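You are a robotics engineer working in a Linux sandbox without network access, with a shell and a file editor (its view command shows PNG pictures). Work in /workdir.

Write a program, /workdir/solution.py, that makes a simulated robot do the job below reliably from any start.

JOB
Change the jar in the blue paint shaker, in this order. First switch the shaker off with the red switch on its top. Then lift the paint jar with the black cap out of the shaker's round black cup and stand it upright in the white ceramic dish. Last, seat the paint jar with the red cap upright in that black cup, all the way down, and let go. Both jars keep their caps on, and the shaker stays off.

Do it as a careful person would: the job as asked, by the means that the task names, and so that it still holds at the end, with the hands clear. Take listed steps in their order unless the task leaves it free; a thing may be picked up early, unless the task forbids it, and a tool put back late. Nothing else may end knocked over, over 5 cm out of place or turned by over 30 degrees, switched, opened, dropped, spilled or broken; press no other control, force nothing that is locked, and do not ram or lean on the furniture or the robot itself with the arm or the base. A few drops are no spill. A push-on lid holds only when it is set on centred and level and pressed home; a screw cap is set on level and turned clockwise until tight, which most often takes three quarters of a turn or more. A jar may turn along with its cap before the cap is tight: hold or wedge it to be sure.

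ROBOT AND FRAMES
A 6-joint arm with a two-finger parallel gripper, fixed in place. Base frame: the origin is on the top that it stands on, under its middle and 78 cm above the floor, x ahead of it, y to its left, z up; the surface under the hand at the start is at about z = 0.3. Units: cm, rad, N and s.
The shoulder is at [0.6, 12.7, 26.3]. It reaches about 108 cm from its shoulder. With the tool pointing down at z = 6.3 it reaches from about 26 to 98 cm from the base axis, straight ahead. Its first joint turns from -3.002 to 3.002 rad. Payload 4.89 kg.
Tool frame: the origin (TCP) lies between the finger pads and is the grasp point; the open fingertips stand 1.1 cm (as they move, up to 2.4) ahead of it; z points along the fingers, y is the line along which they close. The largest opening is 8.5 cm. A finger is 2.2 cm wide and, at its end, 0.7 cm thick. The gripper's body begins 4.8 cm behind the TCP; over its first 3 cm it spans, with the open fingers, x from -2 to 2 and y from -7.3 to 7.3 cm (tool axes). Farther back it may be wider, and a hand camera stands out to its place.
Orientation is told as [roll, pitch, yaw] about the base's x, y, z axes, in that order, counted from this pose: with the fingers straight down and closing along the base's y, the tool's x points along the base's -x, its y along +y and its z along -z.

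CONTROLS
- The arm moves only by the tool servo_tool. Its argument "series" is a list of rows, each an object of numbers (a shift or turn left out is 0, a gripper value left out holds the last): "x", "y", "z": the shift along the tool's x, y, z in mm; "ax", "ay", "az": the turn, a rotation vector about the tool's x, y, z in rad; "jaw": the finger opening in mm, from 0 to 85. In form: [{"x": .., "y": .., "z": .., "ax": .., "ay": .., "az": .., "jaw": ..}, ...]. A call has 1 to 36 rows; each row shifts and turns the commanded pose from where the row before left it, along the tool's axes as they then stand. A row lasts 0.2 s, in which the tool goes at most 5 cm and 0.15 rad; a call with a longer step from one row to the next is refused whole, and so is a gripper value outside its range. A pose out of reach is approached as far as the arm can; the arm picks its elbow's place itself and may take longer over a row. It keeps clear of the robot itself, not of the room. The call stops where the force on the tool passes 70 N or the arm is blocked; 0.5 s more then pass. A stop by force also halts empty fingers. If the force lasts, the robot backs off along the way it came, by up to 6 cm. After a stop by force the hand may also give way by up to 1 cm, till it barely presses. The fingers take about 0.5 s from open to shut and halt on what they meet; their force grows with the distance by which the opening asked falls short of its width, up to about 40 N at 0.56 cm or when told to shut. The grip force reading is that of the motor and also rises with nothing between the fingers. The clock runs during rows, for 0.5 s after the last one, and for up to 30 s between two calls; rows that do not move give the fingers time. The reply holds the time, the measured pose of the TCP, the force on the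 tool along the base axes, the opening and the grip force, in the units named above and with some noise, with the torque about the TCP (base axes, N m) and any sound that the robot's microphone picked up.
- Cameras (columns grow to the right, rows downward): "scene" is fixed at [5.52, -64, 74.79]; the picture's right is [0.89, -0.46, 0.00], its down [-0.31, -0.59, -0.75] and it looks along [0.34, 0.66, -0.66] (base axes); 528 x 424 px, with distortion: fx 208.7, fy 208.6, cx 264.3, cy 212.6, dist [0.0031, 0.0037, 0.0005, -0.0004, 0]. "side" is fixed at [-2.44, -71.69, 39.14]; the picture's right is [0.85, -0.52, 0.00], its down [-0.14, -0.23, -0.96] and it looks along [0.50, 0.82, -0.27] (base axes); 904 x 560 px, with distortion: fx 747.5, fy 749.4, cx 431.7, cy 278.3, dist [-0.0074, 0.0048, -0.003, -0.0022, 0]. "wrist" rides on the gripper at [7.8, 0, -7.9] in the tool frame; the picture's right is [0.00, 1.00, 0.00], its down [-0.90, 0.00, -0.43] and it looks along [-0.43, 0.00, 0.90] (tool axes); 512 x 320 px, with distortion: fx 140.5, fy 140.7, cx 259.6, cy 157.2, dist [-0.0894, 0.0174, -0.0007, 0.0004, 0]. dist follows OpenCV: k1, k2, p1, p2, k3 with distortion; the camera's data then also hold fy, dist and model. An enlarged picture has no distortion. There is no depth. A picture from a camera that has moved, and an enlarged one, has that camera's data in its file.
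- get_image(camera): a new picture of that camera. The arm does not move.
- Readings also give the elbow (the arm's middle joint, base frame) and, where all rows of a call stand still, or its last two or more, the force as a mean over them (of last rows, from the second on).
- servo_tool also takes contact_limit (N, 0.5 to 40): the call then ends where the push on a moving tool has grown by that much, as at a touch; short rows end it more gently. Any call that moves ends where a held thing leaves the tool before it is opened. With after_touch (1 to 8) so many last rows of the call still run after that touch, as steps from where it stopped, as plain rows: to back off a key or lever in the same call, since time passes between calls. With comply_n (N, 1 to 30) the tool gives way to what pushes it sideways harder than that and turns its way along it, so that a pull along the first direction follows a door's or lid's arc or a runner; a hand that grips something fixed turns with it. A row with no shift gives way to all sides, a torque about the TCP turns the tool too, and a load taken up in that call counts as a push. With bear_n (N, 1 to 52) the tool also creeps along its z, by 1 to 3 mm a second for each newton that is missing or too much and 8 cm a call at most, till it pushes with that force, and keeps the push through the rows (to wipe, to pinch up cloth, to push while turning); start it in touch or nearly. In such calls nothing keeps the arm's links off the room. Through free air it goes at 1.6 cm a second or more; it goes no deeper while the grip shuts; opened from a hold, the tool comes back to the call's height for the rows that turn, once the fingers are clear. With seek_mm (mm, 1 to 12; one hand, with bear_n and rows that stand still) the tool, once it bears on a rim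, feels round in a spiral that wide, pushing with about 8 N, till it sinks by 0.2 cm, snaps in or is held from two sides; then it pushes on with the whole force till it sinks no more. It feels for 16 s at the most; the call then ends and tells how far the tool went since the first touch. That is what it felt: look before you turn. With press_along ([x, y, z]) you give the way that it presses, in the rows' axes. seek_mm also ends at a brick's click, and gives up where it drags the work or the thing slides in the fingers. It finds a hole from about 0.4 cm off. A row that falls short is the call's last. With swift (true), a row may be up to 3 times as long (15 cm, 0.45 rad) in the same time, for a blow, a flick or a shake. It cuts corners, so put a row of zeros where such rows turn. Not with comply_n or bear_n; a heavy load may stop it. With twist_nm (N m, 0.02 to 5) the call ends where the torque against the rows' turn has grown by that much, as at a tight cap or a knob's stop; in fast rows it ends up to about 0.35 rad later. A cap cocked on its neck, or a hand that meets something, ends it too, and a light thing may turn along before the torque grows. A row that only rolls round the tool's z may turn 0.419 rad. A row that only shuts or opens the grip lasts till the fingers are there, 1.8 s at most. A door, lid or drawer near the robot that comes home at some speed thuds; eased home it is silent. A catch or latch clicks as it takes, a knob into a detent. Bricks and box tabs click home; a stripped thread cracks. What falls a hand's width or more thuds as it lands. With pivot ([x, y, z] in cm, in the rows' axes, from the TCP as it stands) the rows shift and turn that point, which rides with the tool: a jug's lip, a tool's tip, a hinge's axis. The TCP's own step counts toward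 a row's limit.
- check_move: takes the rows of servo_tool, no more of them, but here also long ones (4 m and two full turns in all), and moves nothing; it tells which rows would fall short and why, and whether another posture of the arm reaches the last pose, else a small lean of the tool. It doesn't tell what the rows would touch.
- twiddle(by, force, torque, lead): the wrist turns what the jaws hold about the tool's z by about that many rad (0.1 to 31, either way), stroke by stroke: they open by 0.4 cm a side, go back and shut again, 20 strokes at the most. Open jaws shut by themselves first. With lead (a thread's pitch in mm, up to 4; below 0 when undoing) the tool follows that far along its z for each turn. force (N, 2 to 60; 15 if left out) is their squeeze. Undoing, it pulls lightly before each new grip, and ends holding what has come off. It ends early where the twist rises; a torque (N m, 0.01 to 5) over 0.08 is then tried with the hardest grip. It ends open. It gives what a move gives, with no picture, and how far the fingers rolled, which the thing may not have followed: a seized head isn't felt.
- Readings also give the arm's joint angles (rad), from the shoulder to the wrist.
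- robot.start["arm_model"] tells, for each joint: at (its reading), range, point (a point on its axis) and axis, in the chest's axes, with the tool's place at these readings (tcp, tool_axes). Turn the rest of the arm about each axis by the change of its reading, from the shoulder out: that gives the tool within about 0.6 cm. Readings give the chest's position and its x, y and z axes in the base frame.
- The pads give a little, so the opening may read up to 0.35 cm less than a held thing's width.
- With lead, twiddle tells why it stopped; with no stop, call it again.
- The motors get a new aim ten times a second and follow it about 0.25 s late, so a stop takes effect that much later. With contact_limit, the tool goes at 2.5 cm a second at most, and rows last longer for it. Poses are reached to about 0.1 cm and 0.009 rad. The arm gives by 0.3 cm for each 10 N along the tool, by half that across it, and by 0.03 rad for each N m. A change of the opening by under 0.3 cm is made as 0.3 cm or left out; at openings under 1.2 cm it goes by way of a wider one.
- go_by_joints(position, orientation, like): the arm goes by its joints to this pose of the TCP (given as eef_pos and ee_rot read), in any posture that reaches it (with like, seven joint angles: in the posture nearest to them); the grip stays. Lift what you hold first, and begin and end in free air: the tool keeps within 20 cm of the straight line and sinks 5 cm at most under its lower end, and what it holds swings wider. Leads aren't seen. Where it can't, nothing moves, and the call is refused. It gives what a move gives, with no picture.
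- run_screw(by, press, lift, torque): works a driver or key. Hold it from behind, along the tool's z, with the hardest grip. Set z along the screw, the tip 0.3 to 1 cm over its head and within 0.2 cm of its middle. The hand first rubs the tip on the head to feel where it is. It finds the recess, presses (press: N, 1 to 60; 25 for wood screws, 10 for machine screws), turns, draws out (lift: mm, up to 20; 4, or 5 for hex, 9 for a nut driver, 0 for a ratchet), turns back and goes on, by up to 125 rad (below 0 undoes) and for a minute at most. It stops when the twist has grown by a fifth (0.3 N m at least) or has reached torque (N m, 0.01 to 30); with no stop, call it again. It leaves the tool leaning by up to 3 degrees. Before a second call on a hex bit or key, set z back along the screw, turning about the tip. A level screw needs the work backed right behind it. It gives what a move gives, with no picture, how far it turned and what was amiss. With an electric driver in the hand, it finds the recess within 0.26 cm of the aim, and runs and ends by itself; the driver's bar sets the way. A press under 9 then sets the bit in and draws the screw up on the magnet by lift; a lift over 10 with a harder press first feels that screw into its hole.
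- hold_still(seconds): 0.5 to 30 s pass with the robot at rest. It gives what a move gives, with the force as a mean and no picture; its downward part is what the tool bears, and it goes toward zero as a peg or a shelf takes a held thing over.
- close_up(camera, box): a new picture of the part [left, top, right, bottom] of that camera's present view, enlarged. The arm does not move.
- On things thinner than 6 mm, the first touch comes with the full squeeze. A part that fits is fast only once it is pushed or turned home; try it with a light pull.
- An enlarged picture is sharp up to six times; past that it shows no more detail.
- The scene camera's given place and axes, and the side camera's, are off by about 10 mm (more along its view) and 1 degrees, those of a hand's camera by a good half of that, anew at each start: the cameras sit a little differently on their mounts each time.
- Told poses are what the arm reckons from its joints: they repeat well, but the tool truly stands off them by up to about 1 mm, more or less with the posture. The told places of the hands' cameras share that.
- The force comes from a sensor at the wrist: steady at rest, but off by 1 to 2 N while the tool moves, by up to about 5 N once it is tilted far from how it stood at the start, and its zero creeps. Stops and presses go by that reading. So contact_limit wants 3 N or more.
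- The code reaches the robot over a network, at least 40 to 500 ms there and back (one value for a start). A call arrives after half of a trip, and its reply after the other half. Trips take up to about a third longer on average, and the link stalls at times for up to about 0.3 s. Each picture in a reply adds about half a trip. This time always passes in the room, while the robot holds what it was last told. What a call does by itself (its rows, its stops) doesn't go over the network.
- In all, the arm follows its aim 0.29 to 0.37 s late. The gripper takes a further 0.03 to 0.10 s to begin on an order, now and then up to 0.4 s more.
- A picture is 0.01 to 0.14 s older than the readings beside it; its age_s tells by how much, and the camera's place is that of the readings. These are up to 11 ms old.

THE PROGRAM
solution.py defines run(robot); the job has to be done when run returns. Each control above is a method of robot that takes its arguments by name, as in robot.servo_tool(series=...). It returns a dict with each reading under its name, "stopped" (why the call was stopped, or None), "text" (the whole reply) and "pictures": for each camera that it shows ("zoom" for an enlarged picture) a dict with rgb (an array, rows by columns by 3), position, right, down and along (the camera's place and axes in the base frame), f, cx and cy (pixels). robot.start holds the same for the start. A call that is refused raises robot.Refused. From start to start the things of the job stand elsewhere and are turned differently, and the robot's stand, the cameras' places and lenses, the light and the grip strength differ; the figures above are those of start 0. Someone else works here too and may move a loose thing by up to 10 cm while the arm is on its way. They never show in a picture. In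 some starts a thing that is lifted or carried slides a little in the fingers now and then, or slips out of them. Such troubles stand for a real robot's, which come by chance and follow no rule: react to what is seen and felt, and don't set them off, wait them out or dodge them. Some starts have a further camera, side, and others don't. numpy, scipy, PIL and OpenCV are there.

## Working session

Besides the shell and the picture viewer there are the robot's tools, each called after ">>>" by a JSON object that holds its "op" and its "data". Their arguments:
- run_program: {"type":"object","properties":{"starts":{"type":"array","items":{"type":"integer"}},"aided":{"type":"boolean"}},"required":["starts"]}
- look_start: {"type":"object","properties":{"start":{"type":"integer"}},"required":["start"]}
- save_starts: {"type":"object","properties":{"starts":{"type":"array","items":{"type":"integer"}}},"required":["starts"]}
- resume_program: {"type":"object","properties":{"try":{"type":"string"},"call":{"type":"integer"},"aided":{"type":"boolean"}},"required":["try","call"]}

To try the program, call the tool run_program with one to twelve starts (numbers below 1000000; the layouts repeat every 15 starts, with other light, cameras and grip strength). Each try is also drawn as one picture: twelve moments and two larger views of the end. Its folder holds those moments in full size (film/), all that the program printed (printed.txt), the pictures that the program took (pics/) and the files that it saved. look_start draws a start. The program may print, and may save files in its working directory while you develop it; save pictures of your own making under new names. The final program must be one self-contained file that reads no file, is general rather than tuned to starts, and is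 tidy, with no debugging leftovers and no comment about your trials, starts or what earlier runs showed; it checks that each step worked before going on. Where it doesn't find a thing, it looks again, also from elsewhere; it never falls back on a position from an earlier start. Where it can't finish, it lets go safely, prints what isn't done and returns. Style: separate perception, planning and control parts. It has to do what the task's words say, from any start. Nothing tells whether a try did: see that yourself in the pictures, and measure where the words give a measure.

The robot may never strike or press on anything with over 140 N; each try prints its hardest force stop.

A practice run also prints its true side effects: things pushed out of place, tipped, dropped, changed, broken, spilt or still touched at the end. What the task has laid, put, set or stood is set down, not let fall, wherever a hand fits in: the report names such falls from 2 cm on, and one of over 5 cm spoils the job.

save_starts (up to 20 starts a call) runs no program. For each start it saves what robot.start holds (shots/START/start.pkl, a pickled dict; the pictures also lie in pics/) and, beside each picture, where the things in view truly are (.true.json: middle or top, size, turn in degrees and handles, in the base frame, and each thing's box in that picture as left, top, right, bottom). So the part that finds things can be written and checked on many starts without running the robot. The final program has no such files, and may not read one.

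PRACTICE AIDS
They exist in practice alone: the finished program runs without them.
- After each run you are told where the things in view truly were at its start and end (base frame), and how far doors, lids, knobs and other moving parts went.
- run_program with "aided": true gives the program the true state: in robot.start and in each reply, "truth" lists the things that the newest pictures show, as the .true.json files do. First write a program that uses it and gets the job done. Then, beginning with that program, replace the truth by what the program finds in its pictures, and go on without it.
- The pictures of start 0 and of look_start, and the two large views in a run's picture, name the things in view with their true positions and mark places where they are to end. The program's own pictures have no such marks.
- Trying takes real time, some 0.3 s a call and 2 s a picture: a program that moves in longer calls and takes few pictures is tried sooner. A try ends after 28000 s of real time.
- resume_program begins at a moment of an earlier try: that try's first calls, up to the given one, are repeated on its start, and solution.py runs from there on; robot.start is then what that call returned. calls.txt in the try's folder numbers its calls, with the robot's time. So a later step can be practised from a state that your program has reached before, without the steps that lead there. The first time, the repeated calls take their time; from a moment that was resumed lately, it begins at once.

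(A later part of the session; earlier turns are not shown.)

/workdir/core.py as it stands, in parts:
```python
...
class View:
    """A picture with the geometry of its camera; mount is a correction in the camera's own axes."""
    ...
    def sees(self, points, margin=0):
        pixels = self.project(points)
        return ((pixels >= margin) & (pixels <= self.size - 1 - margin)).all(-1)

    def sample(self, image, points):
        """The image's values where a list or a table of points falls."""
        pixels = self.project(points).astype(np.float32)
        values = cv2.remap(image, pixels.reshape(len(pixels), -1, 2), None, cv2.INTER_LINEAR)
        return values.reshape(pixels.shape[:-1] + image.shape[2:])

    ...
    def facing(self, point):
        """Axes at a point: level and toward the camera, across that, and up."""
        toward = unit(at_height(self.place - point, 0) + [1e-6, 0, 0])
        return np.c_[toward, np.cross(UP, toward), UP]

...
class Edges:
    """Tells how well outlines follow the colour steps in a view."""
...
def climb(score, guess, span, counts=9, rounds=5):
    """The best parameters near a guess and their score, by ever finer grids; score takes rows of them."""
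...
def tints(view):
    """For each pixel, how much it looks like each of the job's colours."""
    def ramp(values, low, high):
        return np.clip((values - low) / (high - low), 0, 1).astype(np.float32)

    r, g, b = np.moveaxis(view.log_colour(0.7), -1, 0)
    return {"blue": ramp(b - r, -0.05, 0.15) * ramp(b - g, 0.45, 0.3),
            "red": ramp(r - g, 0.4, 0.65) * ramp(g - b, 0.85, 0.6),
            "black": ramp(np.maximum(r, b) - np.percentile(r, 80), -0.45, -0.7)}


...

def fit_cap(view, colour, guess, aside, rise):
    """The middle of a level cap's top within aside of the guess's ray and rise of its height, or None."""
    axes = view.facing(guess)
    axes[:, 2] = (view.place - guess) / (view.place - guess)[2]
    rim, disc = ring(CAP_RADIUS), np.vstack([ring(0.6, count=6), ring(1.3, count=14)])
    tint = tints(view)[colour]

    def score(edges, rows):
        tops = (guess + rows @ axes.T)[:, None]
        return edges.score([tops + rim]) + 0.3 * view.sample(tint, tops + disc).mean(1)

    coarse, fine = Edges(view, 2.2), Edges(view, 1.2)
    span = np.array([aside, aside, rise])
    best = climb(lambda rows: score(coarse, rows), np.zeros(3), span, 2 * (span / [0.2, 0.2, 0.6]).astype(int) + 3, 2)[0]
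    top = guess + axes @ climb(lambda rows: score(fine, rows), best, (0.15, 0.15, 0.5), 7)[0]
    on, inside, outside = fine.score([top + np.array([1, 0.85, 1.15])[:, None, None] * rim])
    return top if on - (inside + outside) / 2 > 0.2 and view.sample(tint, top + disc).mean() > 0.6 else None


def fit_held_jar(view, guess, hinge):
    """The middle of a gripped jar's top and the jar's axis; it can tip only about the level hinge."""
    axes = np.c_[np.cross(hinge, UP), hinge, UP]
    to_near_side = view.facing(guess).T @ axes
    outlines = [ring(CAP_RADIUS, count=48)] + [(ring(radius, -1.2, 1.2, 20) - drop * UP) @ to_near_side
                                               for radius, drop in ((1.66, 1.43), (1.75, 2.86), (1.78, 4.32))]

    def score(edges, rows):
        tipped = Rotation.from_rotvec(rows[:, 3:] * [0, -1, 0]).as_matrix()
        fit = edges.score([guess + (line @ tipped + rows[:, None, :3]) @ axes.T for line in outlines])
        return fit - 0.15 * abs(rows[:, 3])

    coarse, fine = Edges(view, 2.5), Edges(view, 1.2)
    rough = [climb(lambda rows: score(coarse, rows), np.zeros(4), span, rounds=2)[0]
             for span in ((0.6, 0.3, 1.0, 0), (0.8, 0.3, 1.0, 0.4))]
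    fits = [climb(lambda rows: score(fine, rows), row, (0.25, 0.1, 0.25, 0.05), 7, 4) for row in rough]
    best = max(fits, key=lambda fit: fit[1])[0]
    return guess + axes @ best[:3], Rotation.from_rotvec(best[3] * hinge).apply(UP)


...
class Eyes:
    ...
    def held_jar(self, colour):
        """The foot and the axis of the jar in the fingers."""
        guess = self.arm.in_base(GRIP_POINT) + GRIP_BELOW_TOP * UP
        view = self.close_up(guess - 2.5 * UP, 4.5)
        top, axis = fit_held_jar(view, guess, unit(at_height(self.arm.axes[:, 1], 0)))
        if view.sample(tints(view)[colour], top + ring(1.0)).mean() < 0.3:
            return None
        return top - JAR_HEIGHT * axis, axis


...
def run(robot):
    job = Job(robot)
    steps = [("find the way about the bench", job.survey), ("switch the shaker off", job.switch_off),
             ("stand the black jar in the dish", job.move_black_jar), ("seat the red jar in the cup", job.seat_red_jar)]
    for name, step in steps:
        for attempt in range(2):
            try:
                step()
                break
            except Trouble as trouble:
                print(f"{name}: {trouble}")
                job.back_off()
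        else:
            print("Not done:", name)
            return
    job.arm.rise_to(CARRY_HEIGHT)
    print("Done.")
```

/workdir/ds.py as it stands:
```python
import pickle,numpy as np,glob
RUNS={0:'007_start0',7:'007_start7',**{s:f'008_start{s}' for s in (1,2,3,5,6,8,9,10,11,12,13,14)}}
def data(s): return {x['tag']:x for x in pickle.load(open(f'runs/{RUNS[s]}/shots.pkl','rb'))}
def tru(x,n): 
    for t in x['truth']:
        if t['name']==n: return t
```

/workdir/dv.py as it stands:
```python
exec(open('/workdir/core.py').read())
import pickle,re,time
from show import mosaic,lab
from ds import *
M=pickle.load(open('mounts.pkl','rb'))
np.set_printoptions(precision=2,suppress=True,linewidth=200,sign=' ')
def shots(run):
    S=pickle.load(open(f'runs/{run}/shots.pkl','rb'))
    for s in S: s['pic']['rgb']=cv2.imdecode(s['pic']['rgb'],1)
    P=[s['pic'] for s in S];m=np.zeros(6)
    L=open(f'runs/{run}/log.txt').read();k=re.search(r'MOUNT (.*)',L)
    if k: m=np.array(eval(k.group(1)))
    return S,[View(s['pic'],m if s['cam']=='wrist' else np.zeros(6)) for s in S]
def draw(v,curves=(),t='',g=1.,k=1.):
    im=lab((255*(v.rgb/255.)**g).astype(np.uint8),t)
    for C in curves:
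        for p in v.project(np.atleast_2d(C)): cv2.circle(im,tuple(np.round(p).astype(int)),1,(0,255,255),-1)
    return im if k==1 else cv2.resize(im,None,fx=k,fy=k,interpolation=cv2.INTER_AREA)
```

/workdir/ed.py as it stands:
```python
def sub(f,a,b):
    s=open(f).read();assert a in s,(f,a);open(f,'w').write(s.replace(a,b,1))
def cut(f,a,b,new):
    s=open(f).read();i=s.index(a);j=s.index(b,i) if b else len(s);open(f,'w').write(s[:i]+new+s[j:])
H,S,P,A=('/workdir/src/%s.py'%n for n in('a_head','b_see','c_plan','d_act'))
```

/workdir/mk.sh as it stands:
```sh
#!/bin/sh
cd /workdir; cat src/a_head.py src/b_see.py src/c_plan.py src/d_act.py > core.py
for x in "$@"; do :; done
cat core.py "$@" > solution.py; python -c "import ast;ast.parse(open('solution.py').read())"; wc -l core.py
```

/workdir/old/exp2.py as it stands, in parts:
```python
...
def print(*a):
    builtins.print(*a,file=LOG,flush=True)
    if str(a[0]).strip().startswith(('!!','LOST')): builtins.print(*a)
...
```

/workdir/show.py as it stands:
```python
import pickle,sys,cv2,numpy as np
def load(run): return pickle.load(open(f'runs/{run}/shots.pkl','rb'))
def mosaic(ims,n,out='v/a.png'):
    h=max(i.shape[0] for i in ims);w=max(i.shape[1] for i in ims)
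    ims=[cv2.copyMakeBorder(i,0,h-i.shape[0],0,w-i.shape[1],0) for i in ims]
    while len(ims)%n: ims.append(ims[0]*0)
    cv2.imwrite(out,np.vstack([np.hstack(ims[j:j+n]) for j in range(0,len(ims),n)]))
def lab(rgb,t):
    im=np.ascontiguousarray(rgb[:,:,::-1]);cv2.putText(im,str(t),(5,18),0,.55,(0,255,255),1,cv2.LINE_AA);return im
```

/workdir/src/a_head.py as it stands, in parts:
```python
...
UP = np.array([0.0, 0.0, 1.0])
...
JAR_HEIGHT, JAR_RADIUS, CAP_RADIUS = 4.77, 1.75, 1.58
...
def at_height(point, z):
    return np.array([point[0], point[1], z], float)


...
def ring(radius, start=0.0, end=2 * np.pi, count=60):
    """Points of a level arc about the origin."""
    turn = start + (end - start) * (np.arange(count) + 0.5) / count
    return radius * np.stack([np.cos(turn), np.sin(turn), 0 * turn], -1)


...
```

```bash
cd /workdir; python - <<'E'
from ed import *
sub(S,'''    return {"blue": ramp(b - r, -0.05, 0.15) * ramp(b - g, 0.45, 0.3),
            "red": ramp(r - g, 0.4, 0.65) * ramp(g - b, 0.85, 0.6),
            "black": ramp(np.maximum(r, b) - np.percentile(r, 80), -0.45, -0.7)}
''','''    return {"blue": ramp(b - r, -0.05, 0.15) * ramp(b - g, 0.45, 0.3),
            "red": ramp(r - g, 0.4, 0.65) * ramp(g - b, 0.85, 0.6),
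            "black": ramp(np.maximum(r, b) - np.percentile(r, 80), -0.45, -0.7) * ramp(r - g, 0.85, 0.6)}
''')
cut(S,'def fit_cap(','def fit_held_jar','''def cap_skin(view, top):
    """Points about a cap's top: on its near wall, and on the top itself, which glare may pale."""
    wall = np.vstack([ring(CAP_RADIUS, -0.9, 0.9, 10) - drop * UP for drop in (0.4, 0.8)])
    return np.vstack([wall @ view.facing(top).T, ring(1.2, count=14)])


def fit_cap(view, colour, guess, aside, rise):
    """The middle of a level cap's top within aside of the guess's ray and rise of its height, or None."""
    axes = view.facing(guess)
    axes[:, 2] = (view.place - guess) / (view.place - guess)[2]
    rim, skin, tint = ring(CAP_RADIUS), cap_skin(view, guess), tints(view)[colour]

    def score(edges, rows):
        tops = (guess + rows @ axes.T)[:, None]
        return edges.score([tops + rim]) + 0.3 * view.sample(tint, tops + skin).mean(1)

    coarse, fine = Edges(view, 2.2), Edges(view, 1.2)
    span = np.array([aside, aside, rise])
    best = climb(partial(score, coarse), np.zeros(3), span, 2 * (span / [0.2, 0.2, 0.6]).astype(int) + 3, 2)[0]
    top = guess + axes @ climb(partial(score, fine), best, (0.15, 0.15, 0.5), 7)[0]
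    on, inside, outside = fine.score([top + np.array([1, 0.85, 1.15])[:, None, None] * rim])
    return top if on - (inside + outside) / 2 > 0.2 and view.sample(tint, top + skin).mean() > 0.53 else None


''')
sub(S,"top + ring(1.0)).mean() < 0.3","top + cap_skin(view, top)).mean() < 0.3")
sub(A,"for attempt in range(2)","for attempt in range(3)")
E
./mk.sh src/z_dev.py
cat > t18.py <<'E'
from dv import *
rng=np.random.default_rng(0);E=[];bad=[]
for s in sorted(RUNS):
    D=data(s);out=[]
    for tag,x in D.items():
        if not re.match(r'(r\d|rj[23]|bj[0-3]|end\d|sh2)',tag): continue
        if x.get('cam','wrist')!='wrist': continue
        p=x['pic'];
        if p['rgb'].ndim<3: p['rgb']=cv2.imdecode(p['rgb'],1)
        v=View(p,M[s])
        for c in ('red','black'):
            t=tru(x,c+' paint jar cap')
            if t is None or t['tilt']>8: continue
            top=at_height(t['centre'],t['foot_top_z'][1])
            if norm(top-v.place)>26 or not v.sees(top,60): continue
            f=fit_cap(v,c,top+rng.uniform(-.6,.6,3),1.0,1.2)
            o=fit_cap(v,'red' if c=='black' else 'black',top,1.0,1.2)
            if f is None or o is not None or norm(f-top)>.45: bad.append((s,tag,c,None if f is None else f-top,o))
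            else: E.append(f-top)
E=np.array(E);print(len(E),E.mean(0),E.std(0));print(*bad,sep='\n')
E
python t18.py
```

```text
1015 core.py
124 [ 0.   -0.08  0.  ] [ 0.15  0.14  0.13]
(0, 'r0', 'red', None, None)
(0, 'end2', 'red', array([-0.21, -0.37,  0.15]), None)
(1, 'r0', 'red', None, None)
(2, 'bj2', 'black', array([-0.17, -0.43, -0.06]), None)
(2, 'r0', 'red', None, None)
(3, 'sh2', 'black', array([-0.21, -0.49,  0.19]), None)
(3, 'r0', 'red', None, None)
(5, 'r0', 'red', None, None)
(6, 'r0', 'red', None, None)
(7, 'r0', 'red', None, None)
(7, 'end2', 'red', array([ 0.29,  0.31, -0.55]), None)
(8, 'bj2', 'black', None, None)
(8, 'r0', 'red', None, None)
(9, 'bj3', 'black', None, None)
(9, 'r0', 'red', None, None)
(10, 'bj2', 'black', array([ 0.18, -0.51, -0.37]), None)
(10, 'r0', 'red', None, None)
(11, 'r0', 'red', None, None)
(12, 'bj3', 'black', None, None)
(12, 'r0', 'red', None, None)
(12, 'end2', 'red', array([-0.32, -0.29,  0.25]), None)
(13, 'sh2', 'black', array([-0.21, -0.52,  0.32]), None)
(13, 'r0', 'red', None, None)
(13, 'end1', 'red', array([ 0.22, -0.36,  0.2 ]), None)
(14, 'r0', 'red', None, None)
(14, 'rj3', 'red', array([ 0.12, -0.39, -0.25]), None)
```

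```bash
cd /workdir; cat > t19.py <<'E'
from dv import *
ims=[]
for s,tag in ((8,'bj2'),(9,'bj3'),(12,'bj3'),(10,'bj2')):
    x=data(s)[tag];p=x['pic']
    if p['rgb'].ndim<3: p['rgb']=cv2.imdecode(p['rgb'],1)
    v=View(p,M[s]);t=tru(x,'black paint jar cap');top=at_height(t['centre'],t['foot_top_z'][1])
    fine=Edges(v,1.2);rim=ring(CAP_RADIUS)
    best,val=climb(lambda r:fine.score([r[:,None]+rim]),top,(.3,.3,.3),7)
    print(s,tag,best-top,fine.score([best+np.array([1,.85,1.15])[:,None,None]*rim]),v.sample(tints(v)['black'],best+cap_skin(v,best)).mean(),[fit_cap(v,'black',top+d,1,1.2) is not None for d in np.random.uniform(-.6,.6,(6,3))])
    ims.append(draw(v,[best+rim[::3]],f'{s} {tag}',g=.6))
mosaic(ims,2)
E
python t19.py
```

```text
8 bj2 [-0.04 -0.12 -0.03] [ 0.6   0.17  0.4 ] 1.0 [False, True, True, True, True, True]
9 bj3 [-0.01  0.11 -0.13] [ 0.57  0.18  0.37] 1.0 [True, True, True, True, True, True]
12 bj3 [-0.24  0.09  0.06] [ 0.63  0.19  0.3 ] 1.0 [True, True, True, True, True, False]
10 bj2 [ 0.19  0.14 -0.02] [ 0.66  0.26  0.29] 1.0 [True, True, True, True, True, True]
```

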